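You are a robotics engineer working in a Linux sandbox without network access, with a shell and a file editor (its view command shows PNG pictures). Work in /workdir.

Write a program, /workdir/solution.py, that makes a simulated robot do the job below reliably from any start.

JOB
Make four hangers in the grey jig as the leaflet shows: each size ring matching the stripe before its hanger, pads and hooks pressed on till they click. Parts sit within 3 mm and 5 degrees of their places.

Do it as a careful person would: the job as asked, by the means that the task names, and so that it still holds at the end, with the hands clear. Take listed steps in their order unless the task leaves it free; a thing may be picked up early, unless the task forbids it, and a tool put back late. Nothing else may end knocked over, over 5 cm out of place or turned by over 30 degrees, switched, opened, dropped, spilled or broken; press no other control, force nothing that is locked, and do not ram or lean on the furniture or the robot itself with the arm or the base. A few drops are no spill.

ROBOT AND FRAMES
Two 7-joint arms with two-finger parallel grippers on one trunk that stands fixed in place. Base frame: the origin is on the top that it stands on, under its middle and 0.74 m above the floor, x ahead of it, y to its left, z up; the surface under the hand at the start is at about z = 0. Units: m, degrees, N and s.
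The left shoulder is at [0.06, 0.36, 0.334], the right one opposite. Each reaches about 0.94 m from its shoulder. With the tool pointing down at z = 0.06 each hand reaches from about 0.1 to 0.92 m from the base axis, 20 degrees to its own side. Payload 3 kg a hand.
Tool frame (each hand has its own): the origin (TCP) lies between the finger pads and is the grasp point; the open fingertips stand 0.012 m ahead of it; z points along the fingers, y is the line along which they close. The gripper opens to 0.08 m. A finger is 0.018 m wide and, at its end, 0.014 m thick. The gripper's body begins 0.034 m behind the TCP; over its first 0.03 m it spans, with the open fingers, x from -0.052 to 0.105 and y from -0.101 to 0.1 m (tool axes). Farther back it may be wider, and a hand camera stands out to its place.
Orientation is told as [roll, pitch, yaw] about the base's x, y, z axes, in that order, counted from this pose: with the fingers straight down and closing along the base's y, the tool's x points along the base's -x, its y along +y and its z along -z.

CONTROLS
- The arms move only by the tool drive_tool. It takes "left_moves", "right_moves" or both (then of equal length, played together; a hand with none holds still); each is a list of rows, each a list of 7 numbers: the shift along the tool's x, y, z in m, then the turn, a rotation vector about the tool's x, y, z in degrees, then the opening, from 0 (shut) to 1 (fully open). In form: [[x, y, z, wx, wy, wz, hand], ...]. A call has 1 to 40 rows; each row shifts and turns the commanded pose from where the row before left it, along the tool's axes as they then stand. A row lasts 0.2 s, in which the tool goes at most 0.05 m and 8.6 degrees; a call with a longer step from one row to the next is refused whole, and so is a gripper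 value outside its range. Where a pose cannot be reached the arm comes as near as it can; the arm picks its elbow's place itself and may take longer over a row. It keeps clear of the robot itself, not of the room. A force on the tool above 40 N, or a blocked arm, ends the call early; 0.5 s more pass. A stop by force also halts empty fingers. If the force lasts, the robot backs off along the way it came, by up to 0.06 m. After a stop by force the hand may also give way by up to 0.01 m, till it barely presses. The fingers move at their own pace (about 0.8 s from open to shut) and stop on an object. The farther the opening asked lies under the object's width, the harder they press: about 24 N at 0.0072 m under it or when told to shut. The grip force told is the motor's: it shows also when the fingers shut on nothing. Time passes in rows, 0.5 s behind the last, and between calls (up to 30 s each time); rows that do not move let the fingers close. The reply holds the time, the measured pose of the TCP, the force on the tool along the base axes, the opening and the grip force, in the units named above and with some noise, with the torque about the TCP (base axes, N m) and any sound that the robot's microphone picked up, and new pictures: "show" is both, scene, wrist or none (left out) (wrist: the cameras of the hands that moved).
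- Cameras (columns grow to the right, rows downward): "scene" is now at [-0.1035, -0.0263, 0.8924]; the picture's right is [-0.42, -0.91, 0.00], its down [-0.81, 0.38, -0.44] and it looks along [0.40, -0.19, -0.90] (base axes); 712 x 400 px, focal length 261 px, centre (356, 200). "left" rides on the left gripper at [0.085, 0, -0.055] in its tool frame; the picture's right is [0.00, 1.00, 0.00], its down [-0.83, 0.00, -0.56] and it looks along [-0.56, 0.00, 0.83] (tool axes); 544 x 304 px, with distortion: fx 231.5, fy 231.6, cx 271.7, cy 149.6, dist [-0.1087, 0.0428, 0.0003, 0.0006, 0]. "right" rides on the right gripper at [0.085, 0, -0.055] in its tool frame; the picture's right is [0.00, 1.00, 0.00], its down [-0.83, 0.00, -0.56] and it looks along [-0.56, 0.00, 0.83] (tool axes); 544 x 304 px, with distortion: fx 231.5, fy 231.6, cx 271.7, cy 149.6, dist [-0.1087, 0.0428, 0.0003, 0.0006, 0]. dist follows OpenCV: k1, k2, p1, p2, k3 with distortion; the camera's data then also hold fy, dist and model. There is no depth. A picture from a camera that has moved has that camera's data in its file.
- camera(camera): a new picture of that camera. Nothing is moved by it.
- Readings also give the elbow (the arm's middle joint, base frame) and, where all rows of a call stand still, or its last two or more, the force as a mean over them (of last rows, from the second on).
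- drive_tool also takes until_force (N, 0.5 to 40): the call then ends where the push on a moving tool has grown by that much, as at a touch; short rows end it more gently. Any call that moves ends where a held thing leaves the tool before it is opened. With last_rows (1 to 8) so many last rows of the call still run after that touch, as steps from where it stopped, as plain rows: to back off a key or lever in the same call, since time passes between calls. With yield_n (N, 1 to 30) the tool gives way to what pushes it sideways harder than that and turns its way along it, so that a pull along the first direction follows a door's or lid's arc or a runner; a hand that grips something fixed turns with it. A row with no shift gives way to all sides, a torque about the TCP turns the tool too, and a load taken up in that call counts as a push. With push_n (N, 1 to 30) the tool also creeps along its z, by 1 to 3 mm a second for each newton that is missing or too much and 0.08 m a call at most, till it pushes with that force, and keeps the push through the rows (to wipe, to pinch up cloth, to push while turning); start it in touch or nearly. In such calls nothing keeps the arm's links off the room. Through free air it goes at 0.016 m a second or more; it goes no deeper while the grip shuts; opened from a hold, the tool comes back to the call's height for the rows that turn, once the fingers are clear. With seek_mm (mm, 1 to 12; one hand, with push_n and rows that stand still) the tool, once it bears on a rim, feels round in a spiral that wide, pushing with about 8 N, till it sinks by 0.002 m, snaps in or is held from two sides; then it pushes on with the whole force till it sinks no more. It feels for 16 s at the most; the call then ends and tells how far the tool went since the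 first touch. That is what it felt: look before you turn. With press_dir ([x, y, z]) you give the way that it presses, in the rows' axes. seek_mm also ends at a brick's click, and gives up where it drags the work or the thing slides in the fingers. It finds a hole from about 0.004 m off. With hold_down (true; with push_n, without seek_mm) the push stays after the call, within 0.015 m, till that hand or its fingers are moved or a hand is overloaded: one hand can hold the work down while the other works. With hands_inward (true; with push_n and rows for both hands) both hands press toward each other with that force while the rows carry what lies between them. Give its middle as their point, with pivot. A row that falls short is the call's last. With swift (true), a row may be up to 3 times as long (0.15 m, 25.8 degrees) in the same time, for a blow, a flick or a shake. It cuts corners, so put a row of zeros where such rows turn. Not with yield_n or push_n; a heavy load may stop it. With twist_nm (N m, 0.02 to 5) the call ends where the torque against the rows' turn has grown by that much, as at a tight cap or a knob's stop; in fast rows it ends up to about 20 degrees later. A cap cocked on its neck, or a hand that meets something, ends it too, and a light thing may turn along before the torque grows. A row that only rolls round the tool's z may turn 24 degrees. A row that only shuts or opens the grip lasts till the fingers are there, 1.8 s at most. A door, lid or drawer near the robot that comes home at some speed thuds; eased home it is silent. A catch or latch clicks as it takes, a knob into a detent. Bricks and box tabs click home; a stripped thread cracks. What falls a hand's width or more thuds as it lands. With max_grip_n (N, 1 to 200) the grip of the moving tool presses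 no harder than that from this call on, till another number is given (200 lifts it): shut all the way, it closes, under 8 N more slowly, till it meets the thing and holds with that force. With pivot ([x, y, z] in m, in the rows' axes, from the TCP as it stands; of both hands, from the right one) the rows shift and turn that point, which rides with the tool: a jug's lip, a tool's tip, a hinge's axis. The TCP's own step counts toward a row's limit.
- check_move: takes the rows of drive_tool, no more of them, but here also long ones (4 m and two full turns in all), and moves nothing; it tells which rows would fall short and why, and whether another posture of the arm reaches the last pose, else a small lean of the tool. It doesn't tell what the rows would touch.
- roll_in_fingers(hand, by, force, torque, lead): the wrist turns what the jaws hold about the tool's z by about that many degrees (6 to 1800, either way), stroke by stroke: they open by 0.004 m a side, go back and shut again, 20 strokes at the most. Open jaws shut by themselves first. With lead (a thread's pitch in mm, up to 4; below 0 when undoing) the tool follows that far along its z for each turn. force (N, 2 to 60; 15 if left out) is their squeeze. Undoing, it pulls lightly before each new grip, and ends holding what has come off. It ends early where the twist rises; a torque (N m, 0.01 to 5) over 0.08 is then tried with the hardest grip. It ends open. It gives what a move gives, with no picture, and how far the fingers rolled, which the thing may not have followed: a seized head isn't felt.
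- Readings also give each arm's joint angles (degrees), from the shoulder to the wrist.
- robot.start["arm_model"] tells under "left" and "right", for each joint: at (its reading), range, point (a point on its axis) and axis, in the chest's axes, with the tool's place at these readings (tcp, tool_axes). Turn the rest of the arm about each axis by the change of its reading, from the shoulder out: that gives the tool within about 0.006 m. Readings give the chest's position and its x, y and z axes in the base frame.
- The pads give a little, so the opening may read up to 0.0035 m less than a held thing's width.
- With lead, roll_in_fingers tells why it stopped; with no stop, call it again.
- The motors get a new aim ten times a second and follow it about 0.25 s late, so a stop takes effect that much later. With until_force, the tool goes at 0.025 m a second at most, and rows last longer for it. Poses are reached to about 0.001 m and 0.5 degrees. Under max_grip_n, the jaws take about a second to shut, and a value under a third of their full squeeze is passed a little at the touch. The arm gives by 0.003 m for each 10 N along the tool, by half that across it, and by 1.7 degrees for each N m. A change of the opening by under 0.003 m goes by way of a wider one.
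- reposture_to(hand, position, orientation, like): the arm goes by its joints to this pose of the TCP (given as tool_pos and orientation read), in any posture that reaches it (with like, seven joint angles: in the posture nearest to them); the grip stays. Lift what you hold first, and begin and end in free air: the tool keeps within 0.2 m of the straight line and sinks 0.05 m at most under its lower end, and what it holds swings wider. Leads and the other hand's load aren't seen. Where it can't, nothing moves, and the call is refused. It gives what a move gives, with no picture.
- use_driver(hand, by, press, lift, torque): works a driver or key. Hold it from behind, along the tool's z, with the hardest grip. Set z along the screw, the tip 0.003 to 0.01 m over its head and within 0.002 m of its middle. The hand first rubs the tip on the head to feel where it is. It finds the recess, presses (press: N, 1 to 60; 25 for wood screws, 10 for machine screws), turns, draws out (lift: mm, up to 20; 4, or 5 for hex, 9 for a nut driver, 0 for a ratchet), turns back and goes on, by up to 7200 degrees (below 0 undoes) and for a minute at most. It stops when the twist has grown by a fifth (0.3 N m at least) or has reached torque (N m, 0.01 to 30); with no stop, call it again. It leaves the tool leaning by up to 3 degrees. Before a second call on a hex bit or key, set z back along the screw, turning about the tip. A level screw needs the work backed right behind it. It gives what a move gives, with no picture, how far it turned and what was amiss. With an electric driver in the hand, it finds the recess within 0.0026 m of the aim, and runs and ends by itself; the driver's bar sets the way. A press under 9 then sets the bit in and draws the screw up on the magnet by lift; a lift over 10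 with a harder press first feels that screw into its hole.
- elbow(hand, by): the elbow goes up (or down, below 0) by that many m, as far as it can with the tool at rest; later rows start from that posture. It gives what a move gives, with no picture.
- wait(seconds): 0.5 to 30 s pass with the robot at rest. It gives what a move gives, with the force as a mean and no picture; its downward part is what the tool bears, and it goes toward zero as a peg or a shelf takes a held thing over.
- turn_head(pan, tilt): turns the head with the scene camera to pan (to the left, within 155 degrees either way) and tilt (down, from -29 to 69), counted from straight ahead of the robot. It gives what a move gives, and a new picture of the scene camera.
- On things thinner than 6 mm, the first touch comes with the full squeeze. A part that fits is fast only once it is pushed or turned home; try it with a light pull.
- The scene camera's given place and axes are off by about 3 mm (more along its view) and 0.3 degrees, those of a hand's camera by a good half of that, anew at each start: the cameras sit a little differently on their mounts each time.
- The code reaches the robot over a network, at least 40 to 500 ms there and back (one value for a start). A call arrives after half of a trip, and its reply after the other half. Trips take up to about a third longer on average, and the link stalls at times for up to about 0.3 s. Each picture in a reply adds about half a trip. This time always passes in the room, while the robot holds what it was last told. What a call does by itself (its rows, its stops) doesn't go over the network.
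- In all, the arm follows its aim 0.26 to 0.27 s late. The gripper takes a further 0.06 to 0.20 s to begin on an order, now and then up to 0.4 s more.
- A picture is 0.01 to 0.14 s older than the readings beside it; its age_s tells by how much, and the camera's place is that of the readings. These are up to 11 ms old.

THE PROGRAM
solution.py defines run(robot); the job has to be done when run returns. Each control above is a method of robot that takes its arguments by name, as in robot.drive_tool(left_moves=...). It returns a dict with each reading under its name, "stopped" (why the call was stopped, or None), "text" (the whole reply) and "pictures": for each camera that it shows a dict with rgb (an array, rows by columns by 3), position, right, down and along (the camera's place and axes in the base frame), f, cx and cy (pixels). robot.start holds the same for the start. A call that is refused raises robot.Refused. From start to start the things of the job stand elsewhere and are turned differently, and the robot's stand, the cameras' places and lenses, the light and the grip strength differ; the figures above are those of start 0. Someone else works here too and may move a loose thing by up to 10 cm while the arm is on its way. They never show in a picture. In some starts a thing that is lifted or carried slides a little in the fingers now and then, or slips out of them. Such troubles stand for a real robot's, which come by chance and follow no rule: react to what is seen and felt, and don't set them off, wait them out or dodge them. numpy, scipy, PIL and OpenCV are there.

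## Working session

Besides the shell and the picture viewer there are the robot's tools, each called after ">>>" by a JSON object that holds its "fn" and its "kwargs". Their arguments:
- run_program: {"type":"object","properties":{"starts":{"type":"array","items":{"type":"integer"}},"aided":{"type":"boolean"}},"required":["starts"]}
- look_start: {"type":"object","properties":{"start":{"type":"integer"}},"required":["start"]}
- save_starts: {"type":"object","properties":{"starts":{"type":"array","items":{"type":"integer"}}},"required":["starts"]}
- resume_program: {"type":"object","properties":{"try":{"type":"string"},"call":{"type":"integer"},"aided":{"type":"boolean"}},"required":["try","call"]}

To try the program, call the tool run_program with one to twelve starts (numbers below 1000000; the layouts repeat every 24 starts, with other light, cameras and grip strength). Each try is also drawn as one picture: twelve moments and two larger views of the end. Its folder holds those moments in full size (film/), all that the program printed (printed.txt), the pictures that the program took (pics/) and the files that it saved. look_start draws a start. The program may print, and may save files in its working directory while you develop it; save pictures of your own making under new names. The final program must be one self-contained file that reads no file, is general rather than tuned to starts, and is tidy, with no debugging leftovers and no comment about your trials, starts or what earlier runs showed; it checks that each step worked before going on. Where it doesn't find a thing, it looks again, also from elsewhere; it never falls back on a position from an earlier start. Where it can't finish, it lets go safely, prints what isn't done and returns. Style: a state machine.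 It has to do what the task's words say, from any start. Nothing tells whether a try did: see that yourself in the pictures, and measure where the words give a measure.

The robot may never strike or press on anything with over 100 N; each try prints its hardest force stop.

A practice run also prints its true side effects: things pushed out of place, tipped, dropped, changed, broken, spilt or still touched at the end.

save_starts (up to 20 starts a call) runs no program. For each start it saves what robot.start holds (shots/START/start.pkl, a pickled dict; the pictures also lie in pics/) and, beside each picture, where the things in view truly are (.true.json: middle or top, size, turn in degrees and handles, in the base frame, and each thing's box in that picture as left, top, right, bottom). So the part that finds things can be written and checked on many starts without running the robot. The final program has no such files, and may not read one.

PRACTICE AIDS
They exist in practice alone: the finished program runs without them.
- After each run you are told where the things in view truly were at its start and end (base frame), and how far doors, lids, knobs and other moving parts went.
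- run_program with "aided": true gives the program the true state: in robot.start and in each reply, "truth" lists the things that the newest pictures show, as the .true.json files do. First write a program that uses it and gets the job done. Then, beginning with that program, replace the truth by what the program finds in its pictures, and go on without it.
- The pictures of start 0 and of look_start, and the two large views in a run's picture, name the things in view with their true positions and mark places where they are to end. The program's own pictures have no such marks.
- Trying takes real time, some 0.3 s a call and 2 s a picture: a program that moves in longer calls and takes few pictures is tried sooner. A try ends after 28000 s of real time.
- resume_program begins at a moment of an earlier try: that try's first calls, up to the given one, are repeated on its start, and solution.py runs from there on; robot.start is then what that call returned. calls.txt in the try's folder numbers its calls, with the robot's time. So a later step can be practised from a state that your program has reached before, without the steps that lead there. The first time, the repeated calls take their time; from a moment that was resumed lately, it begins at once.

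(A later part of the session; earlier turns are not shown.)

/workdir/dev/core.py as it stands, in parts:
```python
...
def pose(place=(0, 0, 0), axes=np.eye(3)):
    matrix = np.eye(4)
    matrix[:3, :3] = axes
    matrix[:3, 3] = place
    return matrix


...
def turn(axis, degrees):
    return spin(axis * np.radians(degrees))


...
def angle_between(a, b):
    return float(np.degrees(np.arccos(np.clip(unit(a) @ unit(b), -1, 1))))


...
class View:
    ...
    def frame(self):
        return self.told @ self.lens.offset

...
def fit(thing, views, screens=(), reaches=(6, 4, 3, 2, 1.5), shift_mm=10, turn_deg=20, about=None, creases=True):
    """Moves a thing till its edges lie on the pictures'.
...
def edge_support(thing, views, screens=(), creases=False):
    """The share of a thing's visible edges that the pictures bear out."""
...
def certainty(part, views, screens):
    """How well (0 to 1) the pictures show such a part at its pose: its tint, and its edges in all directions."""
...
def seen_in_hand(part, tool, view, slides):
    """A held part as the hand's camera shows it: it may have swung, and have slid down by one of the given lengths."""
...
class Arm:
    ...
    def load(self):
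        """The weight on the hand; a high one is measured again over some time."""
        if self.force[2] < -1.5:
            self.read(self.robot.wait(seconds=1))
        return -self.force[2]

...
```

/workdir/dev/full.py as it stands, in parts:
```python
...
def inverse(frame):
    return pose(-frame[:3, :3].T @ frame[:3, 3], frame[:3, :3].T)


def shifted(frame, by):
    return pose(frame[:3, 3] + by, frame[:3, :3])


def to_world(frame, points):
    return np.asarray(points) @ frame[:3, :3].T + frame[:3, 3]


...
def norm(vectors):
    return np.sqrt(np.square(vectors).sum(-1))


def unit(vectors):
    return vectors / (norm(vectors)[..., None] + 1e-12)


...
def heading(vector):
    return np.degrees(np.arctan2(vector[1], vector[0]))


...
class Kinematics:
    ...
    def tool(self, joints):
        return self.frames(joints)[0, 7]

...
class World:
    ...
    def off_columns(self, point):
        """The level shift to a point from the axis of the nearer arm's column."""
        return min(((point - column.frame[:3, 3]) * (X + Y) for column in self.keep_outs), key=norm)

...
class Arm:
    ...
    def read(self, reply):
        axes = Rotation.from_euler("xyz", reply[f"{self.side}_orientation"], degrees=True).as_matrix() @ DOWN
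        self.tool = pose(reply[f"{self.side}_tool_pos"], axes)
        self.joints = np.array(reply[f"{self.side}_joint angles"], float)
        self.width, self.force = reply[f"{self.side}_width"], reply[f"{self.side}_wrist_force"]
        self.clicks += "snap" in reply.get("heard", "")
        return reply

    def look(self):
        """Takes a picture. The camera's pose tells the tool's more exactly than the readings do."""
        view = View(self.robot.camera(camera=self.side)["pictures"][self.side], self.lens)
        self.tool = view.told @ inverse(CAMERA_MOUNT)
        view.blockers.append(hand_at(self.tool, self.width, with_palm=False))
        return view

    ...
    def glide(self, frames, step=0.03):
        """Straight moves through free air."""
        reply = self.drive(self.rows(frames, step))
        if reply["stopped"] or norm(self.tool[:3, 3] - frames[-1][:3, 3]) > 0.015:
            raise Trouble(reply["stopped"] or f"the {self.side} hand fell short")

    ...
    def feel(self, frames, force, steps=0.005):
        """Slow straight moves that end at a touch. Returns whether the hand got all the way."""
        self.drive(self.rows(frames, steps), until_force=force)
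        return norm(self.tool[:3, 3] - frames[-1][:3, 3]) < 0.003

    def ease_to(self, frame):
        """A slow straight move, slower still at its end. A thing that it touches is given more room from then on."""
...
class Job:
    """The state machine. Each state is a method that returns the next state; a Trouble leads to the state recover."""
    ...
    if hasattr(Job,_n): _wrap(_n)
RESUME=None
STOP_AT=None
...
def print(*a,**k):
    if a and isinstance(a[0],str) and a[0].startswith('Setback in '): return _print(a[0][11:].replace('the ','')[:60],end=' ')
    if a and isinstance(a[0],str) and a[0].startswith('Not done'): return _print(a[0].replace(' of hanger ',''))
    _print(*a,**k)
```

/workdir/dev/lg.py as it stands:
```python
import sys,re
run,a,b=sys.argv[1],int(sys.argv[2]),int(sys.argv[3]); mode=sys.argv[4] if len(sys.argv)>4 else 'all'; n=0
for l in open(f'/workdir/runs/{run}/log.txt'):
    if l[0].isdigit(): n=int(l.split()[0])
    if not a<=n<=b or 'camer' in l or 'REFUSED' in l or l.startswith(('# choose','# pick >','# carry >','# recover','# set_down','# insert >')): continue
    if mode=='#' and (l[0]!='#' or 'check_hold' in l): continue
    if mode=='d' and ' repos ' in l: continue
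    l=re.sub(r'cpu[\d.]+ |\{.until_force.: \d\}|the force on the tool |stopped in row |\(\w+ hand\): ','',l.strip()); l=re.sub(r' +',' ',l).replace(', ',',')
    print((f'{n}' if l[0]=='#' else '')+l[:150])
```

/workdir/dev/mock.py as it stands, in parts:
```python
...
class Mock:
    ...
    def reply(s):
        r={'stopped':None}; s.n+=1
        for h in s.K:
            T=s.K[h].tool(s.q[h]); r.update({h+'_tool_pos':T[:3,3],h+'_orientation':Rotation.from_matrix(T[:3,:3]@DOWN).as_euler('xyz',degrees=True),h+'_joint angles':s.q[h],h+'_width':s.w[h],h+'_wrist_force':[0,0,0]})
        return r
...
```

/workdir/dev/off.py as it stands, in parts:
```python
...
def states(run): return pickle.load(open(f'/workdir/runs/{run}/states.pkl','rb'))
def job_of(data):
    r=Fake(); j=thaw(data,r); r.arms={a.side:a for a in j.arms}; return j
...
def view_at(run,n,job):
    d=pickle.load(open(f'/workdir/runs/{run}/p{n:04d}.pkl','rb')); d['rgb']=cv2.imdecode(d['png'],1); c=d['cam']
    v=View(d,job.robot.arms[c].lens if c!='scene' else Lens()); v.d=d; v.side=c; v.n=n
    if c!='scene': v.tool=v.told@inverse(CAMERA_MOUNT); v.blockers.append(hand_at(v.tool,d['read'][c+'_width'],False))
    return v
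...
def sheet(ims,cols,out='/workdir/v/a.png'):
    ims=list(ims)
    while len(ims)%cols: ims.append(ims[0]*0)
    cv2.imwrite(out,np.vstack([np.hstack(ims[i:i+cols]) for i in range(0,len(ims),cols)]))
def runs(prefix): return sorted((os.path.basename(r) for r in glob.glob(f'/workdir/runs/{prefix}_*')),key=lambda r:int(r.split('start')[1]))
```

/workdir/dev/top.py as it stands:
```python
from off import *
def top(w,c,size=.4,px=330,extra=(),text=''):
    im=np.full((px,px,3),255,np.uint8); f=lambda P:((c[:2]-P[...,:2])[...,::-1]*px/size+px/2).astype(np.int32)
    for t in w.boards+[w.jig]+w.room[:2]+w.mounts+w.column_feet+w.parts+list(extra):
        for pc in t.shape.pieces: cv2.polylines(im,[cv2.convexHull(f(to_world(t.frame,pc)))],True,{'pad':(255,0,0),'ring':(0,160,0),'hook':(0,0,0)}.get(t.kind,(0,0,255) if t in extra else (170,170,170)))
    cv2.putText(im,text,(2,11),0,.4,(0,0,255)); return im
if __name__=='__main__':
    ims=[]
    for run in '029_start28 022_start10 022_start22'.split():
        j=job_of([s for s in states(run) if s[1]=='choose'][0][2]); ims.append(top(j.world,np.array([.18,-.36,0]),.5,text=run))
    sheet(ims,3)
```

View /workdir/v/a.png

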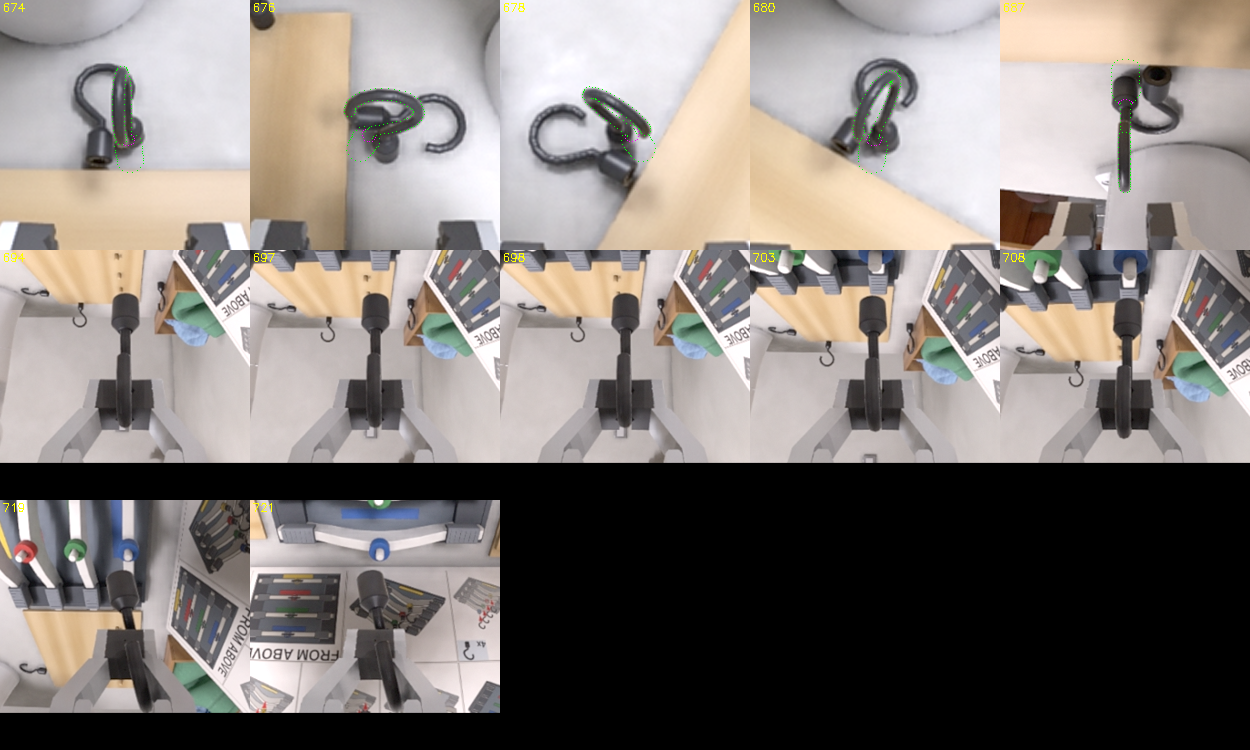

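```bash
cd /workdir/dev && export OMP_NUM_THREADS=1 OPENBLAS_NUM_THREADS=1; grep -n "above\|40 N\|exceed" ../runs/033_start68/log.txt | cut -c1-250; grep -n "blocked" -B3 ../runs/033_start66/log.txt | cut -c1-230 | head -12; python lg.py 033_start58 395 572 '#' | grep -v "lift > carry" | cut -c1-150 | head -24; cat > q18.py <<'E'
from top import *
ims=[]
for run,y in (('033_start58',-.3),('033_start52',-.36),('033_start70',-.3),('033_start65',.4)):
    j=job_of([s for s in states(run) if s[1]=='choose'][0][2]); ims.append(top(j.world,np.array([.18,y,0]),.5,text=run))
sheet(ims,4)
E
python q18.py
```

```text
696:503 drive l {'until_force': 4} 893.3 [0.4804, 0.4408, 0.0614] [-0.1, 34.9, -179.7] [-0.7, -0.8, 0.0] 0.0377 stopped in row 11 (left hand): the force on the tool passed its limit at 40 N (the readings are from after the  
133-106 reposture_to REFUSED it found no way there; nothing moved left [-34, -11, 68, 160, -76, -17, -98]
134-107 reposture_to REFUSED it found no way there; nothing moved left [-26, -19, 71, 165, -54, -15, -82]
135-108 check l         
136:109 drive l  191.8 [0.3019, 0.0476, 0.1647] [24.4, 23.8, -155.0] [-0.5, 0.0, -0.6] 0.012 stopped in row 2 (left hand): the arm was blocked (arm near the robot's body); the commanded pose is now the m  
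137:# TROUBLE carry stopped in row 2 (left hand): the arm was blocked (arm near the robot's body); the commanded pose is now the measured one body[0.302 0.445 0.051] yaw-90 tilt0 c0.64 TRUE d[-0.2 -0.4  0. ] yaw-90 tilt0
--
143-112 reposture_to REFUSED it found no way there; nothing moved left [-25, -20, 67, 161, -74, -19, -64]
144-113 reposture_to REFUSED it found no way there; nothing moved left [-22, -23, 70, 166, -53, -16, -66]
145-114 check l         
146:115 drive l  196.4 [0.3016, 0.0471, 0.1651] [24.4, 23.7, -155.6] [0.3, -0.1, -0.2] 0.012 stopped in row 2 (left hand): the arm was blocked (arm near the robot's body); the commanded pose is now the m  
147:# TROUBLE carry stopped in row 2 (left hand): the arm was blocked (arm near the robot's body); the commanded pose is now the measured one body[0.302 0.043 0.154] yaw11 tilt24 c0.64 TRUE d[ 61.3  96.9 -99.2] yaw-90 tilt0
399# inspect > plan hook[ 0.25 -0.492 0.043] yaw-7 tilt0 c0.66 TRUE d[ 32.1 -57.6 -7.8] yaw7 tilt0
399# plan > pick hook[ 0.25 -0.492 0.043] yaw-7 tilt0 c0.66 right w5 open21 roughFalse lean[24,24] -> STAGE [ 0.32 -0.29 0.008]
417# release > choose hook[ 0.32 -0.29 0.043] yaw0 tilt0 c0.66 TRUE d[ 40.8 -106.3 0.2] yaw-172 tilt0
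423# inspect > plan pad[ 0.1 -0.469 0.008] yaw-14 tilt0 c0.46 TRUE d[207. 309.3 30.5] yaw-90 tilt0
423# plan > inspect hook[ 0.157 -0.547 0.035] yaw41 tilt0 c0.64
428# inspect > plan hook[ 0.158 -0.547 0.035] yaw39 tilt0 c0.55 TRUE d[-0.4 0.1 0.2] yaw41 tilt0
428# plan > pick hook[ 0.158 -0.547 0.035] yaw39 tilt0 c0.55 right w5 open21 roughFalse lean[44,44] -> STAGE [ 0.14 -0.59 -0. ]
446# release > choose hook[ 0.141 -0.591 0.035] yaw90 tilt0 c0.55 TRUE d[-0.5 1.5 34.2] yaw90 tilt0
451# inspect > plan pad[ 0.1 -0.469 0.008] yaw-14 tilt0 c0.48 TRUE d[207.2 309.2 30.5] yaw-90 tilt0
451# plan > inspect hook[ 0.141 -0.591 0.035] yaw90 tilt0 c0.55
456# inspect > plan hook[ 0.142 -0.592 0.035] yaw91 tilt0 c0.71 TRUE d[0.8 0. 0.2] yaw91 tilt0
456# plan > pick hook[ 0.142 -0.592 0.035] yaw91 tilt0 c0.71 right w5 open21 roughFalse lean[24,24] -> STAGE [ 0.14 -0.59 -0. ]
474# release > choose hook[ 0.139 -0.591 0.035] yaw90 tilt0 c0.71 TRUE d[ 0.5 2.3 35.2] yaw90 tilt0
480# inspect > plan pad[ 0.1 -0.469 0.008] yaw-14 tilt0 c0.49 TRUE d[207. 309.3 30.5] yaw-90 tilt0
480# plan > inspect hook[ 0.139 -0.591 0.035] yaw90 tilt0 c0.71
485# inspect > plan hook[ 0.138 -0.592 0.035] yaw90 tilt0 c0.69 TRUE d[0.2 0.1 0.2] yaw90 tilt0
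485# plan > pick hook[ 0.138 -0.592 0.035] yaw90 tilt0 c0.69 right w5 open21 roughFalse lean[24,24] -> STAGE [ 0.14 -0.59 -0. ]
503# release > choose hook[ 0.14 -0.591 0.035] yaw90 tilt0 c0.69 TRUE d[-2.3 0.9 35.2] yaw91 tilt3
508# inspect > plan pad[ 0.1 -0.469 0.008] yaw-14 tilt0 c0.48 TRUE d[206.8 309.1 30.5] yaw-90 tilt0
508# plan > inspect hook[ 0.14 -0.591 0.035] yaw90 tilt0 c0.69
513# inspect > plan hook[ 0.139 -0.59 0.035] yaw92 tilt0 c0.67 TRUE d[-0.2 0.1 0.2] yaw92 tilt0
513# plan > pick hook[ 0.139 -0.59 0.035] yaw92 tilt0 c0.67 right w5 open21 roughFalse lean[44,44] -> STAGE [ 0.14 -0.59 -0. ]
531# release > choose hook[ 0.14 -0.592 0.035] yaw90 tilt0 c0.67 TRUE d[ 0.1 2. 35.2] yaw90 tilt0
536# inspect > plan pad[ 0.1 -0.469 0.008] yaw-13 tilt0 c0.47 TRUE d[206.8 309.2 30.5] yaw-90 tilt0
```

View /workdir/v/a.png

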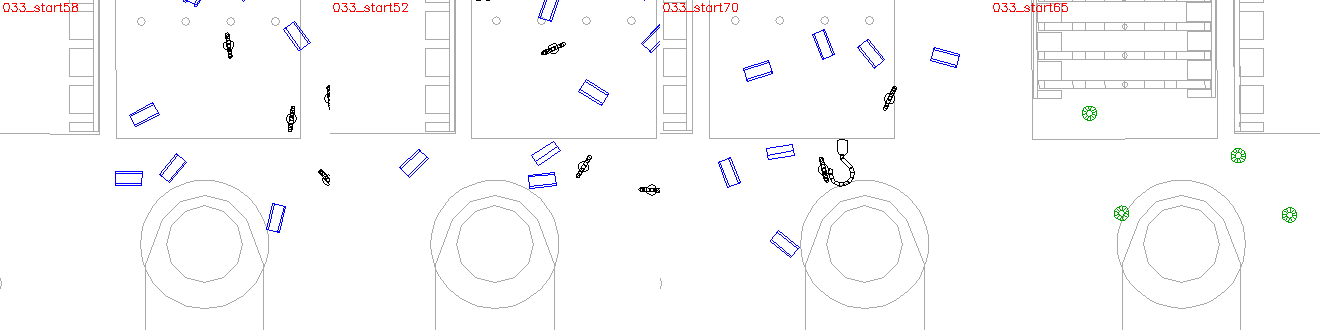

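```bash
cd /workdir/dev && export OMP_NUM_THREADS=1 OPENBLAS_NUM_THREADS=1; grep -l "b64encode" *.py; cat > res.py <<'E'
# res.py RUN N STATE [extra.py]: solution.py that resumes at that state
from off import *
run,n,name=sys.argv[1],int(sys.argv[2]),sys.argv[3]
k,nm,d=[s for s in states(run) if s[0]<=n and s[1]==name][-1]
src=open('/workdir/dev/full.py').read().replace('RESUME=None',f'RESUME=({name!r},{base64.b64encode(d)!r},{k})')
if len(sys.argv)>4: src+=open(sys.argv[4]).read()
open('/workdir/solution.py','w').write(src); print('call',k)
E
cat > x_probe.py <<'E'

def probe(self):
    arm,part=self.arm,self.placing.stroke.part
    end,start,_=(f@inverse(arm.hold) for f in self.placing.stroke.frames)
    b=start@arm.hold; ahead=unit(b[:3,0]*(X+Y)); ahead*=np.sign(ahead@(part.middle-start[:3,3]))
    c=part.middle-self.world.off_columns(part.middle); c[2]=0
    arm.ease_to(start)
    for dz in (0,.01,.02,.035,.05,.07,.09):
        s=shifted(start,dz*Z-.006*ahead); arm.glide([s],.005); arm.feel([shifted(s,.04*ahead)],2.5,.0008); self.robot.wait(seconds=1); f=self.robot.reply[arm.side+'_wrist_force']; arm.look()
        P=to_world(arm.tool@arm.hold,self.part.shape.corners)-c; r=norm(P[:,:2]); k=np.argsort(r)[:8:2]
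        print('dz',dz,'dir',round(heading(P[k[0]])),[(round(r[i]*1e3,1),round(P[i,2]*1e3)) for i in k],f)
        arm.glide([s],.005)
    return None
probe.__name__='sweep'; Job.sweep=probe
E
python res.py 033_start68 62 sweep x_probe.py; head -3 ../runs/033_start68/calls.txt | cut -c1-100; sed -n 58,62p ../runs/033_start68/calls.txt | cut -c1-100; python lg.py 033_start68 496 506 d
```

```text
call 60
1 3.6 s reposture_to
2 5.1 s reposture_to
3 7.6 s reposture_to
58 117.7 s check_move
59 122.9 s drive_tool
60 123.1 s camera
61 125.4 s drive_tool
62 130.9 s drive_tool
498# inspect > plan yellowring[0.483 0.44 0.006] yaw150 tilt0 c0.70 TRUE d[ 0.1 -0.7 -0. ] yaw-103 tilt0
498# plan > pick yellowring[0.483 0.44 0.006] yaw150 tilt0 c0.70 left w22 open38 roughFalse lean[35,35] -> ring of hanger 4 [0.251 0.14 0.074]
501 drive l {'max_grip_n': 200} 890.5 [0.4787,0.4397,0.1025] [-0.1,34.9,179.9] [0.0,0.0,-0.5] 0.0377
502 check l
503 drive l 893.3 [0.4804,0.4408,0.0614] [-0.1,34.9,-179.7] [-0.7,-0.8,0.0] 0.0377 11 passed its limit at 40 N (the readings are from after the
504 drive l 895.0 [0.479,0.4403,0.0538] [-0.1,35.0,-179.7] [0.5,0.2,-0.2] 0.0377
506 drive l 897.9 [0.4783,0.4383,0.0165] [-0.1,35.0,179.8] [-1.3,-0.2,-0.1] 0.0377
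```

>>> {"fn": "resume_program", "kwargs": {"try": "033_start68", "call": 60, "aided": true}}

```text
start 68: the program ran to its end; ended at 184 s after 36 calls; force stops 0; side effects: coat body1 is still touched; picture: runs/034_start68/film.png
truly, at the start (base frame, m): white hanger body middle [0.302, 0.445, 0.051], turned -90.0 degrees; yellow size ring middle [0.483, 0.439, 0.006], turned -103.0 degrees; white hanger body middle [0.346, 0.445, 0.051], turned -90.0 degrees; red size ring middle [0.174, 0.317, 0.006], turned 171.0 degrees; white hanger body middle [0.39, 0.445, 0.051], turned -90.0 degrees; green size ring middle [0.119, 0.081, 0.006], turned 122.0 degrees; white hanger body middle [0.434, 0.445, 0.051], turned -90.0 degrees; blue size ring middle [0.305, 0.62, 0.006], turned -52.0 degrees; grey shoulder pad middle [0.268, -0.145, 0.017], turned 60.0 degrees; grey shoulder pad middle [0.313, -0.291, 0.017], turned 152.0 degrees; black swivel hook middle [0.467, 0.13, 0.035], turned 89.0 degrees; grey shoulder pad middle [0.17, -0.212, 0.009], turned -147.0 degrees; grey shoulder pad middle [0.479, -0.279, 0.009], turned 91.0 degrees; black swivel hook middle [0.472, -0.162, 0.035], turned 59.0 degrees; grey shoulder pad middle [0.186, -0.074, 0.009], turned 9.0 degrees; grey shoulder pad middle [0.311, -0.033, 0.017], turned 4.0 degrees
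truly, at the end (base frame, m): white hanger body middle [0.302, 0.445, 0.051], turned -90.0 degrees; white hanger body middle [0.292, 0.317, 0.156], turned 170.0 degrees; red size ring middle [0.174, 0.317, 0.006], turned 171.0 degrees; white hanger body middle [0.39, 0.445, 0.051], turned -90.0 degrees; green size ring middle [0.119, 0.081, 0.006], turned 122.0 degrees; white hanger body middle [0.434, 0.445, 0.051], turned -90.0 degrees; blue size ring middle [0.305, 0.62, 0.006], turned -52.0 degrees; grey shoulder pad middle [0.268, -0.145, 0.017], turned 60.0 degrees; grey shoulder pad middle [0.313, -0.291, 0.017], turned 152.0 degrees; black swivel hook middle [0.467, 0.13, 0.035], turned 89.0 degrees; grey shoulder pad middle [0.17, -0.212, 0.009], turned -147.0 degrees; grey shoulder pad middle [0.479, -0.279, 0.009], turned 91.0 degrees; black swivel hook middle [0.472, -0.162, 0.035], turned 59.0 degrees; grey shoulder pad middle [0.186, -0.074, 0.009], turned 9.0 degrees; grey shoulder pad middle [0.311, -0.033, 0.017], turned 4.0 degrees; black swivel hook middle [0.162, -0.151, 0.035], turned 156.0 degrees
dz 0 dir -8 [(np.float64(92.1), 22), (np.float64(94.5), 33), (np.float64(94.8), 33), (np.float64(97.3), 3)] [0.9, -0.8, -2.3]
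dz 0.01 dir -6 [(np.float64(99.0), 35), (np.float64(101.4), 45), (np.float64(101.5), 19), (np.float64(104.1), 15)] [0.3, -0.5, -0.7]
dz 0.02 dir -7 [(np.float64(98.9), 44), (np.float64(101.3), 54), (np.float64(101.5), 28), (np.float64(104.1), 24)] [1.5, 0.2, 0.3]
dz 0.035 dir -7 [(np.float64(98.9), 59), (np.float64(101.2), 70), (np.float64(101.4), 44), (np.float64(104.0), 40)] [0.1, -0.3, 0.5]
dz 0.05 dir -12 [(np.float64(98.3), 74), (np.float64(100.7), 85), (np.float64(101.0), 85), (np.float64(103.3), 55)] [0.8, 0.5, -0.2]
dz 0.07 dir -13 [(np.float64(98.9), 93), (np.float64(101.2), 103), (np.float64(101.4), 77), (np.float64(104.0), 74)] [1.2, -0.3, -0.3]
dz 0.09 dir -7 [(np.float64(98.9), 113), (np.float64(101.3), 123), (np.float64(101.5), 123), (np.float64(104.1), 93)] [0.7, 0.4, -0.7]
calls 97 real 70 cpu 0
```

```bash
cd /workdir/dev && export OMP_NUM_THREADS=1 OPENBLAS_NUM_THREADS=1; python lg.py 034_start68 60 80 d | cut -c1-140
```

```text
62 drive l 125.4 [0.3364,0.3104,0.0652] [0.3,-14.6,169.5] [0.7,0.0,-0.4] 0.0117
63 drive l 126.5 [0.3429,0.3092,0.0627] [-0.3,-14.7,170.1] [-0.3,0.8,-0.5] 0.0117
64 drive l {'until_force': 2.5} 131.5 [0.3239,0.311,0.0635] [-0.1,-14.7,170.1] [-0.4,0.4,-1.7] 0.0117 22 changed by as much as was asked; th
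65 wait r {'seconds': 1} 133.1 [0.2361,-0.4828,0.4388] [0.2,3.9,-35.0] [0.6,0.6,0.2] 0.0803
67 drive l 134.9 [0.3431,0.309,0.0645] [0.1,-15.1,170.0] [-0.1,-0.6,-1.3] 0.0117
68 drive l 136.0 [0.3435,0.3102,0.0746] [0.1,-15.1,170.1] [0.2,0.2,-0.1] 0.0117
69 drive l {'until_force': 2.5} 139.8 [0.3313,0.3129,0.0751] [0.1,-14.9,170.2] [1.9,0.2,0.4] 0.0117 16 changed by as much as was asked; the 
70 wait r {'seconds': 1} 141.5 [0.236,-0.4829,0.4388] [0.2,3.9,-35.0] [0.6,0.5,-0.7] 0.0803
72 drive l 143.0 [0.343,0.3093,0.0728] [0.1,-15.0,170.0] [-0.3,-0.1,-0.9] 0.0117
73 drive l 144.3 [0.3428,0.3094,0.0842] [0.1,-15.0,170.0] [0.0,0.6,-1.2] 0.0117
74 drive l {'until_force': 2.5} 147.8 [0.3309,0.3111,0.0844] [0.1,-14.8,169.9] [1.6,-0.6,0.3] 0.0117 14 changed by as much as was asked; the
75 wait r {'seconds': 1} 149.4 [0.236,-0.4828,0.4388] [0.2,3.9,-35.0] [-0.3,-0.2,-0.5] 0.0803
77 drive l 150.9 [0.3439,0.3094,0.0837] [0.1,-14.8,169.9] [0.4,0.8,-1.7] 0.0117
78 drive l 152.4 [0.3428,0.3092,0.0978] [-0.4,-14.8,170.0] [-0.6,0.8,-0.6] 0.0117
79 drive l {'until_force': 2.5} 155.9 [0.3309,0.3113,0.1002] [-0.4,-14.8,170.2] [1.7,-0.6,-0.8] 0.0117 14 changed by as much as was asked; t
80 wait r {'seconds': 1} 157.6 [0.2361,-0.4828,0.4388] [0.2,3.9,-35.0] [0.4,-0.5,0.2] 0.0803
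```

```bash
cd /workdir && sed -n 165,249p src/i_parts.py; sed -n 298,355p src/i_parts.py; sed -n 40,99p src/g_fit.py
```

```text
    """How well (0 to 1) the pictures show such a part at its pose: its tint, and its edges in all directions."""
    found, weakest, tinged, total = 0.0, 0.0, 0.0, 20.0
    for view in views:
        edges = visible_edges(view, part, screens)
        if len(edges.points):
            tint, cue = looks(view, part.kind, part.colour)
            offsets, clear = find_edges(view, edges, 2)
            inner, outer = (edges.pixels + side * edges.normals for side in (-1.5, 1.5))
            mask = view.outline([part])
            on_outline = sample(mask, outer + edges.normals / 2) == 0
            falls = ramp(np.nan_to_num(sample(cue, inner) - sample(cue, outer)), -0.04, 0.1)
            lengths = edges.lengths * np.where(on_outline, 1, 0.7)
            borne_out = lengths * clear * np.exp(-(offsets / 1.6) ** 2) * np.where(on_outline, 0.5 + 0.5 * falls, 1)
            across = (edges.normals @ lathe([(1 / MM, 0)], 16)[:8, :2].T) ** 4
            found += borne_out.sum()
            weakest += lengths.sum() * (borne_out @ across / (lengths @ across + 1)).min()
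            tinged += lengths.sum() * np.nan_to_num(tint[mask > 0]).mean()
            total += lengths.sum()
    return float(np.sqrt(found * weakest) / total * ramp(tinged / total, -0.05, 0.12))


def ribbing(pad, views):
    """How strongly the pictures show ribs on the face that is taken for a pad's top; None if none sees that face."""
    face = to_world(pad.frame, box(np.arange(-18, 18, 0.5), range(-6, 7), (17.5,)))
    strengths = []
    for view in views:
        if angle_between(view.eye - pad.middle, pad.frame[:3, 2]) < 72 and view.shows(face).all():
            ribs = np.log(sample(view.rgb, view.project(face)).reshape(6, 2 * RIB_PITCH, -1).mean(2) + 8)
            waves = np.fft.rfft(ribs - np.linspace(0, 1, 2 * RIB_PITCH) * np.gradient(ribs.mean(1))[:, None])[:, 1:3]
            strengths.append(norm(np.median(np.hstack([waves.real, waves.imag]), 0)) / (2 * RIB_PITCH))
    return max(strengths, default=None)


def best_views(place, views, screens, count=4):
    """The nearest views, from different sides, that show a place."""
    marks = place + 0.01 * np.vstack([X, -X, Y, -Y, Z, 0 * Z])
    merits = {view: view.shows(marks, screens).mean() ** 2 / norm(view.eye - place) for view in views}
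    chosen = []
    while len(chosen) < count and merits and max(merits.values()) > 0.8:
        best = max(merits, key=merits.get)
        chosen.append(best)
        merits = {view: merit * (0.6 + 0.4 * ramp(angle_between(view.eye - place, best.eye - place), 0, 30))
                  for view, merit in merits.items() if view is not best}
    return chosen


def right_way_up(pad, views, screens):
    """A pad's outline is much the same on each of its four long faces; its channel and its ribs tell them apart."""
    def merit(guess):
        ribs = ribbing(guess, views)
        return (certainty(guess, views, screens) + 0.04 * (guess.tilt < 45)
                + (0 if ribs is None else np.interp(ribs, (0.003, 0.014, 0.03), (-0.04, 0.1, 0.2))))

    middle = pose(pad.shape.middle)
    return max((replace(pad, frame=pad.frame @ middle @ pose(axes=turn(X, roll)) @ inverse(middle))
                for roll in (0, 90, 180, 270)), key=merit)


def settled(part, world):
    """The part as it comes to rest when it is let go just above a level place."""
    up = max((part.frame[:3, :3] @ turn(X, tilt)[2] for tilt in REST_TILTS[part.kind]), key=lambda up: up[2])
    tipping = pose(part.middle, turn(unit(np.cross(up, Z)), angle_between(up, Z))) @ pose(-part.middle)
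    part = replace(part, frame=tipping @ part.frame)
    return replace(part, frame=shifted(part.frame, (world.floor(part.middle[None])[0] - part.bottom) * Z))


def judge(part, views, world, level):
    """Fits a guess to the pictures and rates it. It has to rest on something, and likelier does so level."""
    screens = world.screens(part.middle)
    fit(part, views, screens, reaches=(3, 2, 1.5, 1), **(ON_THE_LEVEL if level else {}))
    if not level:
        rest = settled(part, world)
        points, moved = (to_world(thing.frame, part.shape.points) for thing in (rest, part))
        feet = points[points[:, 2] < rest.bottom + 2 * MM]
        if (norm(points - moved).max() < 0.0045 and norm(spin_of(inverse(rest.frame) @ part.frame)) < 0.14
                and np.mean(abs(world.floor(feet) - rest.bottom) < MM) > 0.9):
            return judge(rest, views, world, level=True)
    roughly_known = (world.room + world.mounts) * (part.kind == "body")
    gap = min(max(part.gap(thing), 0 if thing in roughly_known else -1) for thing in world.near(part.middle, 0.2))
    part.certainty = certainty(part, views, screens) * float(ramp(abs(gap), 0.012, 0.002)) * (1 if level else 0.92)
    if not level:
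        part.frame = shifted(part.frame, np.clip(-min(map(part.gap, world.supports)), 0, 0.003) * Z)
    return part


        for view, seen_at in zip(views, pixels):
            behind = view.eye + (grid - view.eye) * view.eye[2] / (view.eye[2] - grid[0, 0, 2])
            seen_at[world.overhang(behind, far_side=False) > -0.004] = -1
        for kind in kinds:
            maps = np.array([sample(looks(view, *kind)[0] + 1, seen_at) - 1 for view, seen_at in zip(views, pixels)])
            seen = maps >= 0
            maps[~seen] = 0
            agreed = np.sqrt(np.sort(maps, axis=0)[-2] * maps.sum(0) / np.maximum(seen.sum(0), 1))
            votes[kind].append(cv2.GaussianBlur(agreed, (0, 0), 1.6) - cv2.GaussianBlur(agreed, (0, 0), 6))
    found = []
    for kind, levels in votes.items():
        vote, level = np.max(levels, 0), np.argmax(levels, 0)
        peaks = np.nonzero((vote == cv2.dilate(vote, np.ones((7, 7), np.uint8))) & (vote > 0.16))
        found += [(vote[i, j], kind, grids[level[i, j], i, j]) for i, j in zip(*peaks)]
    return [(kind, place) for _, kind, place in sorted(found, key=lambda spot: -spot[0])
            if min(mount.distance(place) for mount in world.mounts) > -0.005]


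def admit(guesses, views, world, enough=PERHAPS):
    """Adds the surest guesses to the world, as far as the kit has such parts."""
    for guess in sorted(guesses, key=lambda part: -part.certainty):
        least = SURE if guess.kind != "body" and world.jig.distance(guess.middle) < 0.012 else enough
        if (guess.certainty > least and world.missing(guess.name) and world.overhang(guess.middle) < 0
                and not any(guess.overlaps(part) for part in world.parts)):
            if guess.kind == "pad":
                screens = world.screens(guess.middle)
                guess = right_way_up(guess, best_views(guess.middle, views, screens, 6), screens)
            world.parts.append(guess)


def update_parts(world, views, around=None, reach=0.12):
    """Replaces what is known of the loose parts, on the whole table or round a place, by what the views show."""
    low, high = TABLE_SPAN
    expected = [part for part in world.parts if not part.fitted]
    if around is None:
        expected += [Thing("body", SHAPES["body"], board.frame @ slot)
                     for board in world.boards if board.kind == "rack" for slot in RACK_SLOTS]
    else:
        middle = to_local(world.jig.frame, around)[:2]
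        low, high = np.maximum(low, middle - reach), np.minimum(high, middle + reach)
        expected = [part for part in expected if norm(part.middle - around) < reach]
    sights = {part: best_views(part.top, views, world.screens(part.middle, part)) for part in expected}
    in_sight = [part for part in expected if len(sights[part]) > 1]
    guesses = []
    for part in in_sight:
        others = world.without(*(known for known in world.parts if known.overlaps(part)))
        guesses += [judge(replace(part), sights[part], others, level) for level in {part.tilt < 0.1, False}]
    world.parts = [part for part in world.parts if part not in in_sight]
    bodies = [guess for guess in guesses if guess.kind == "body"]
    admit(bodies, views, world, 0.22 if around is None else 0.42)
    if world.missing(("body", "")):
        admit(bodies + stray_bodies(views, world, low, high), views, world, 0.22)
    for name, place in spots([name for name in KIT if name[0] in ANCHORS and world.missing(name)], views, world, low, high):
        if not any(part.distance(place) < 0.002 for part in world.parts + [g for g in guesses if g.certainty > 0.62]):
            guesses += identify(*name, place, views, world)
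    admit(guesses, views, world)


    profile = (left + middle + right) / 3
    step = norm(profile[:, 2:] - profile[:, :-2]) + 1e-6
    slant = norm(right - left)[:, 1:-1] / 2 / step
    contrast = step / (norm(profile[:, 1:-1]) + 40)
    clear = contrast ** 2 / (contrast ** 2 + 0.02 ** 2) / (1 + (slant / 0.45) ** 4)
    before, here, after = step[:, :-2], step[:, 1:-1], step[:, 2:]
    peaks = np.where((here >= before) & (here > after), clear[:, 1:-1], 0)
    merit = peaks * contrast[:, 1:-1] ** 0.3 * np.exp(-(offsets[2:-2] / reach) ** 2)
    best = (np.arange(len(merit)), merit.argmax(1))
    between = (after - before)[best] / np.maximum(2 * (2 * here - before - after)[best], 1e-6)
    return offsets[2:-2][best[1]] + 0.5 * np.clip(between, -0.5, 0.5), peaks[best]


def fit(thing, views, screens=(), reaches=(6, 4, 3, 2, 1.5), shift_mm=10, turn_deg=20, about=None, creases=True):
    """Moves a thing till its edges lie on the pictures'.

    Edges are sought within each reach (mm) in turn. Shift and turn say how far the thing may be off, along and about
    the axes of the given frame; without one, of the base's axes through its middle.
    """
    start, about = thing.frame, pose(thing.middle) if about is None else about
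    pivot = about[:3, 3]
    scaled = np.kron(np.eye(2), about[:3, :3]) / np.r_[np.ones(3) * shift_mm * MM, np.radians(np.ones(3) * turn_deg)]
    stiffness = scaled @ scaled.T
    for reach_mm in reaches:
        slopes, errors, weights, scales = [np.zeros((0, 6))], [], [], []
        for view in views:
            edges = visible_edges(view, thing, screens, creases)
            if len(edges.points) > 3:
                reach = np.clip(round(reach_mm * MM * view.focus[0] / norm(thing.middle - view.eye)), 2, 14)
                offsets, clear = find_edges(view, edges, reach)
                places = to_world(thing.frame, edges.points)
                moved = view.project(places[:, None] + 1e-4 * np.eye(3)) - edges.pixels[:, None]
                slope = np.einsum("nij,nj->ni", moved, edges.normals) / 1e-4
                slopes.append(np.hstack([slope, np.cross(places - pivot, slope)]))
                errors.extend(offsets)
                weights.extend(clear * edges.lengths * np.where(edges.outer, 0.3, 0.2))
                scales.extend([reach / 3] * len(offsets))
        slopes = np.vstack(slopes)
        drift = np.r_[pivot - about[:3, 3], spin_of(thing.frame[:3, :3] @ start[:3, :3].T)]
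        change = np.zeros(6)
        for width in (4, 2, 1, 1):
            misfit = (errors - slopes @ change) / np.multiply(scales, width)
            weighted = slopes.T * (weights / (1 + misfit ** 2) ** 2)
            change = np.linalg.solve(weighted @ slopes + stiffness, weighted @ errors - stiffness @ drift)
        thing.frame = pose(pivot + change[:3], spin(change[3:])) @ shifted(thing.frame, -pivot)
        pivot = pivot + change[:3]


def edge_support(thing, views, screens=(), creases=False):
    """The share of a thing's visible edges that the pictures bear out."""
    found, total = 0.0, 10.0
    for view in views:
        edges = visible_edges(view, thing, screens, creases)
        if len(edges.points):
            offsets, clear = find_edges(view, edges, 2)
            found += edges.lengths @ (clear * np.exp(-(offsets / 1.2) ** 2))
            total += edges.lengths.sum()
    return found / total
```

```bash
cd /workdir/dev && export OMP_NUM_THREADS=1 OPENBLAS_NUM_THREADS=1; cat > q19.py <<'E'
# in-hand estimate vs nominal hold, from perturbed starts
from off import *
from dataclasses import replace
import collections
R=collections.defaultdict(list); rng=np.random.default_rng(0)
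ANCH={'body':(0,0,0),'pad':(0,0,0),'ring':(0,0,0),'hook':(0,0,0)}
for run in runs('033')[int(sys.argv[1])::2]:
    S=states(run)
    for i,(n,nm,d) in enumerate(S):
        if nm=='insert' and S[i+1][1]=='release' and S[i+1][0]-n<7 and rng.random()<.6:
            j=job_of(d); a=j.arm; v=view_at(run,n,j); T=v.tool; p=replace(j.part,frame=T@a.hold)
            down=unit(T[:3,1]*T[2,1]-Z)
            for name,sw,sl in (('0',0,0),('slide',0,min(.009,p.shape.radius/4)),('swing',rng.choice([-12,12])*(.3 if p.kind=='body' else 1),0)):
                q=replace(p,frame=shifted(T@pose(axes=turn(Y,sw))@a.hold,-sl*down))
                s=seen_in_hand(q,T,v,*eval(sys.argv[2]))
                R[p.kind,name].append(np.r_[norm((s.frame-p.frame)[:2,3])*1e3,(s.frame-p.frame)[2,3]*1e3,angle_between(s.frame[:3,2],p.frame[:3,2])])
for k in sorted(R):
    A=np.array(R[k]); print(k,len(A),'xy',np.percentile(A[:,0],[50,90,100]).round(1),'z',np.percentile(A[:,1],[0,50,100]).round(1),'tilt',np.percentile(A[:,2],[50,90,100]).round(1))
E
(python q19.py 0 "[np.arange(0,p.shape.radius/3,.003)]" > o0 & python q19.py 1 "[np.arange(0,p.shape.radius/3,.003)]" > o1; wait; cat o0 o1)
```

```text
('body', '0') 8 xy [1.3 1.8 1.9] z [-3.2 -0.3  0.3] tilt [1.3 1.7 1.8]
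('body', 'slide') 8 xy [1.3 1.8 1.9] z [-3.2 -0.3  0.3] tilt [1.3 1.7 1.8]
('body', 'swing') 8 xy [1.2 1.7 2.2] z [-3.3 -0.1 -0. ] tilt [1.4 1.7 1.9]
('hook', '0') 6 xy [0.4 0.8 0.9] z [-0.5 -0.1  0.2] tilt [0.5 0.9 1. ]
('hook', 'slide') 6 xy [0.4 0.8 0.8] z [-0.5 -0.1  0.1] tilt [0.5 0.8 0.9]
('hook', 'swing') 6 xy [12.  15.2 15.5] z [-7.7 -3.1  1.1] tilt [11.7 14.1 14.4]
('pad', '0') 21 xy [0.6 1.1 1.7] z [-2.5 -0.1  0.7] tilt [1.9 4.  7.6]
('pad', 'slide') 21 xy [0.5 0.7 1.6] z [-0.7 -0.   2.8] tilt [1.7 2.5 4.2]
('pad', 'swing') 21 xy [2.3 4.3 5.2] z [-5.7 -2.8  1.2] tilt [11.2 13.6 16.9]
('ring', '0') 13 xy [0.5 0.7 0.8] z [-0.5 -0.1  0.3] tilt [1.  2.2 2.4]
('ring', 'slide') 13 xy [0.5 0.7 0.8] z [-0.5 -0.1  0.4] tilt [1.  2.1 2.1]
('ring', 'swing') 13 xy [1.7 3.2 3.5] z [-3.5 -0.3  1. ] tilt [ 7.4 11.8 12.4]
('body', '0') 10 xy [1.3 2.9 4.2] z [-7.  -2.7  0.1] tilt [1.5 3.3 4.3]
('body', 'slide') 10 xy [1.3 2.9 4.2] z [-7.  -2.7  0.1] tilt [1.5 3.3 4.3]
('body', 'swing') 10 xy [0.8 2.8 4.6] z [-7.  -2.7 -0.3] tilt [1.3 3.3 4.9]
('hook', '0') 8 xy [1.  3.5 4.3] z [-8.7 -0.4  0.1] tilt [1.5 3.7 4.4]
('hook', 'slide') 8 xy [0.6 0.9 1.2] z [-0.6 -0.2  0. ] tilt [0.5 1.7 4.4]
('hook', 'swing') 8 xy [13.4 15.  16.4] z [-7.  -1.5  1.5] tilt [12.5 13.8 14.9]
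('pad', '0') 16 xy [0.8 1.1 1.3] z [-3.7 -0.2  0.7] tilt [1.9 3.6 5.4]
('pad', 'slide') 16 xy [0.7 1.9 3. ] z [-1.3  0.   5.7] tilt [2.6 5.6 7. ]
('pad', 'swing') 16 xy [2.6 3.7 4.6] z [-5.5 -3.   0.7] tilt [11.7 12.8 13.2]
('ring', '0') 12 xy [0.5 0.8 1.6] z [-2.1  0.1  0.6] tilt [0.9 3.1 4. ]
('ring', 'slide') 12 xy [0.6 0.9 1.6] z [-1.3  0.2  0.7] tilt [1.  3.1 4.1]
('ring', 'swing') 12 xy [1.5 2.4 2.6] z [-1.2  0.2  1.2] tilt [6.  8.8 9.1]
```

```bash
cd /workdir/dev && export OMP_NUM_THREADS=1 OPENBLAS_NUM_THREADS=1; cat > q20.py <<'E'
from off import *
from dataclasses import replace
import collections
def seen2(part, tool, view):
    down = unit(tool[:3, 1] * tool[2, 1] - Z)
    about = pose(tool[:3, 3], np.column_stack([np.cross(tool[:3, 1], down), tool[:3, 1], down]))
    out=[]
    step={'body':3,'hook':5}.get(part.kind,8)
    for slide, swing in itertools.product(np.arange(0, part.shape.radius / 3, 0.003), step*np.arange(-3,4)):
        guess = replace(part, frame=about @ pose(slide * Z, turn(Y, swing)) @ inverse(about) @ part.frame)
        fit(guess, [view], reaches=(3, 2, 1.5, 1), shift_mm=(1, 0.2, 1), turn_deg=(3, 3, 0.5), about=about)
        out.append((guess,edge_support(guess, [view], creases=True),certainty(guess,[view],[]),slide,swing))
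    return out
rng=np.random.default_rng(0); OUT=[]; T0=time.time()
for run in runs('033')[int(sys.argv[1])::2]:
    S=states(run)
    for i,(n,nm,d) in enumerate(S):
        if nm=='insert' and S[i+1][1]=='release' and S[i+1][0]-n<7:
            j=job_of(d)
            if rng.random()>{'body':.25,'pad':.25,'ring':.35,'hook':1}[j.part.kind]: continue
            a=j.arm; v=view_at(run,n,j); T=v.tool; p=replace(j.part,frame=T@a.hold)
            down=unit(T[:3,1]*T[2,1]-Z)
            for name,sw,sl in (('0',0,0),('both',rng.choice([-12,12])*(.4 if p.kind=='body' else 1),min(.011,p.shape.radius/5))):
                q=replace(p,frame=shifted(T@pose(axes=turn(Y,sw))@a.hold,-sl*down))
                OUT.append((p.kind,name,np.array([(norm((s.frame-p.frame)[:2,3])*1e3,(s.frame-p.frame)[2,3]*1e3,angle_between(s.frame[:3,2],p.frame[:3,2]),e,c,norm(to_world(s.frame@inverse(q.frame),T[:3,3])-T[:3,3])*1e3,angle_between(s.frame[:3,2],q.frame[:3,2]),a_,b_) for s,e,c,a_,b_ in seen2(q,T,v)])))
pickle.dump(OUT,open(f'ih{sys.argv[1]}.pkl','wb')); print(time.time()-T0,len(OUT))
E
(python q20.py 0 & python q20.py 1; wait); cat > q21.py <<'E'
import pickle,numpy as np
np.set_printoptions(precision=2,suppress=True)
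O=pickle.load(open('ih0.pkl','rb'))+pickle.load(open('ih1.pkl','rb'))
for nm,f in (('e',lambda A:A[:,3]),('c',lambda A:A[:,4]),('e+c pen',lambda A:A[:,3]+A[:,4]-.004*A[:,5]-.003*A[:,6])):
  print(nm)
  for kind in 'body hook pad ring'.split():
    s=kind
    for name in('0','both'):
        B=np.array([A[f(A).argmax()] for k,n,A in O if k==kind and n==name]); Z0=np.array([A[(A[:,7]==0)&(A[:,8]==0)][0] for k,n,A in O if k==kind and n==name])
        s+=f" | {name} {len(B)} xy{np.percentile(B[:,0],[50,100]).round(1)} z{np.percentile(B[:,1],[0,100]).round(1)} t{np.percentile(B[:,2],[50,100]).round(1)} best{f(B).min():.2f} zero{np.percentile(f(Z0),[0,100])}"
    print(s)
E
python q21.py
```

```text
15.182406663894653 64
16.49491548538208 70
e
body | 0 9 xy[1.3 1.5] z[-3.9  0.2] t[1.4 4.6] best0.62 zero[0.37 0.91] | both 9 xy[1.1 4.4] z[-8.2  0.6] t[1.5 5.2] best0.62 zero[0.12 0.66]
hook | 0 31 xy[ 0.8 15.3] z[-3.2  0.3] t[ 0.8 14.7] best0.53 zero[0.46 0.79] | both 31 xy[1.  5.5] z[-2.4  0.9] t[1.1 6.4] best0.49 zero[0.08 0.44]
pad | 0 18 xy[0.7 7.2] z[-2.2  2.1] t[ 1.4 24.8] best0.44 zero[0.44 0.61] | both 18 xy[1.6 9.3] z[-1.6 11.1] t[ 8.6 37.2] best0.47 zero[0.18 0.53]
ring | 0 9 xy[0.5 2.2] z[-2.8  0.6] t[0.8 3.4] best0.56 zero[0.49 0.77] | both 9 xy[0.4 1.2] z[-0.6  0.6] t[0.9 4.6] best0.52 zero[0.3  0.65]
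c
body | 0 9 xy[ 1.3 11.1] z[-3.9  0.2] t[ 1.4 13.7] best0.26 zero[0.14 0.84] | both 9 xy[1.1 4.4] z[-8.2  0.6] t[1.6 5.2] best0.22 zero[0.03 0.5 ]
hook | 0 31 xy[1.1 7.5] z[-8.8  0.3] t[1.1 9.6] best0.40 zero[0.34 0.72] | both 31 xy[1.1 5. ] z[-2.4  0.8] t[1.4 5.4] best0.40 zero[0.03 0.36]
pad | 0 18 xy[1.5 6.4] z[-3.2  0.9] t[ 5.6 23.5] best0.26 zero[0.24 0.41] | both 18 xy[1.5 4.1] z[-2.   5.3] t[ 5.5 21.9] best0.26 zero[0.05 0.36]
ring | 0 9 xy[0.8 2.2] z[-1.2  0.4] t[1.6 7.3] best0.45 zero[0.42 0.69] | both 9 xy[0.6 2.2] z[-0.8  1.9] t[ 1.5 12. ] best0.45 zero[0.04 0.62]
e+c pen
body | 0 9 xy[1.3 1.5] z[-3.9  0.2] t[1.4 4.6] best0.96 zero[0.49 1.74] | both 9 xy[1.1 4.4] z[-8.2  0.6] t[1.8 5.2] best1.00 zero[0.16 1.06]
hook | 0 31 xy[0.9 5.8] z[-3.2  0.3] t[ 1.1 13.6] best0.93 zero[0.79 1.51] | both 31 xy[1.1 5.5] z[-2.4  0.9] t[1.2 6.4] best0.86 zero[0.1  0.77]
pad | 0 18 xy[0.7 4.1] z[-2.   0.9] t[ 1.3 17. ] best0.68 zero[0.68 1.01] | both 18 xy[1.7 4.4] z[-1.6  4.2] t[ 4.8 21.9] best0.66 zero[0.32 0.84]
ring | 0 9 xy[0.6 2.2] z[-2.8  0.6] t[0.8 3.4] best0.97 zero[0.89 1.45] | both 9 xy[0.5 1.5] z[-0.6  1.5] t[0.9 4.6] best0.91 zero[0.35 1.21]
```

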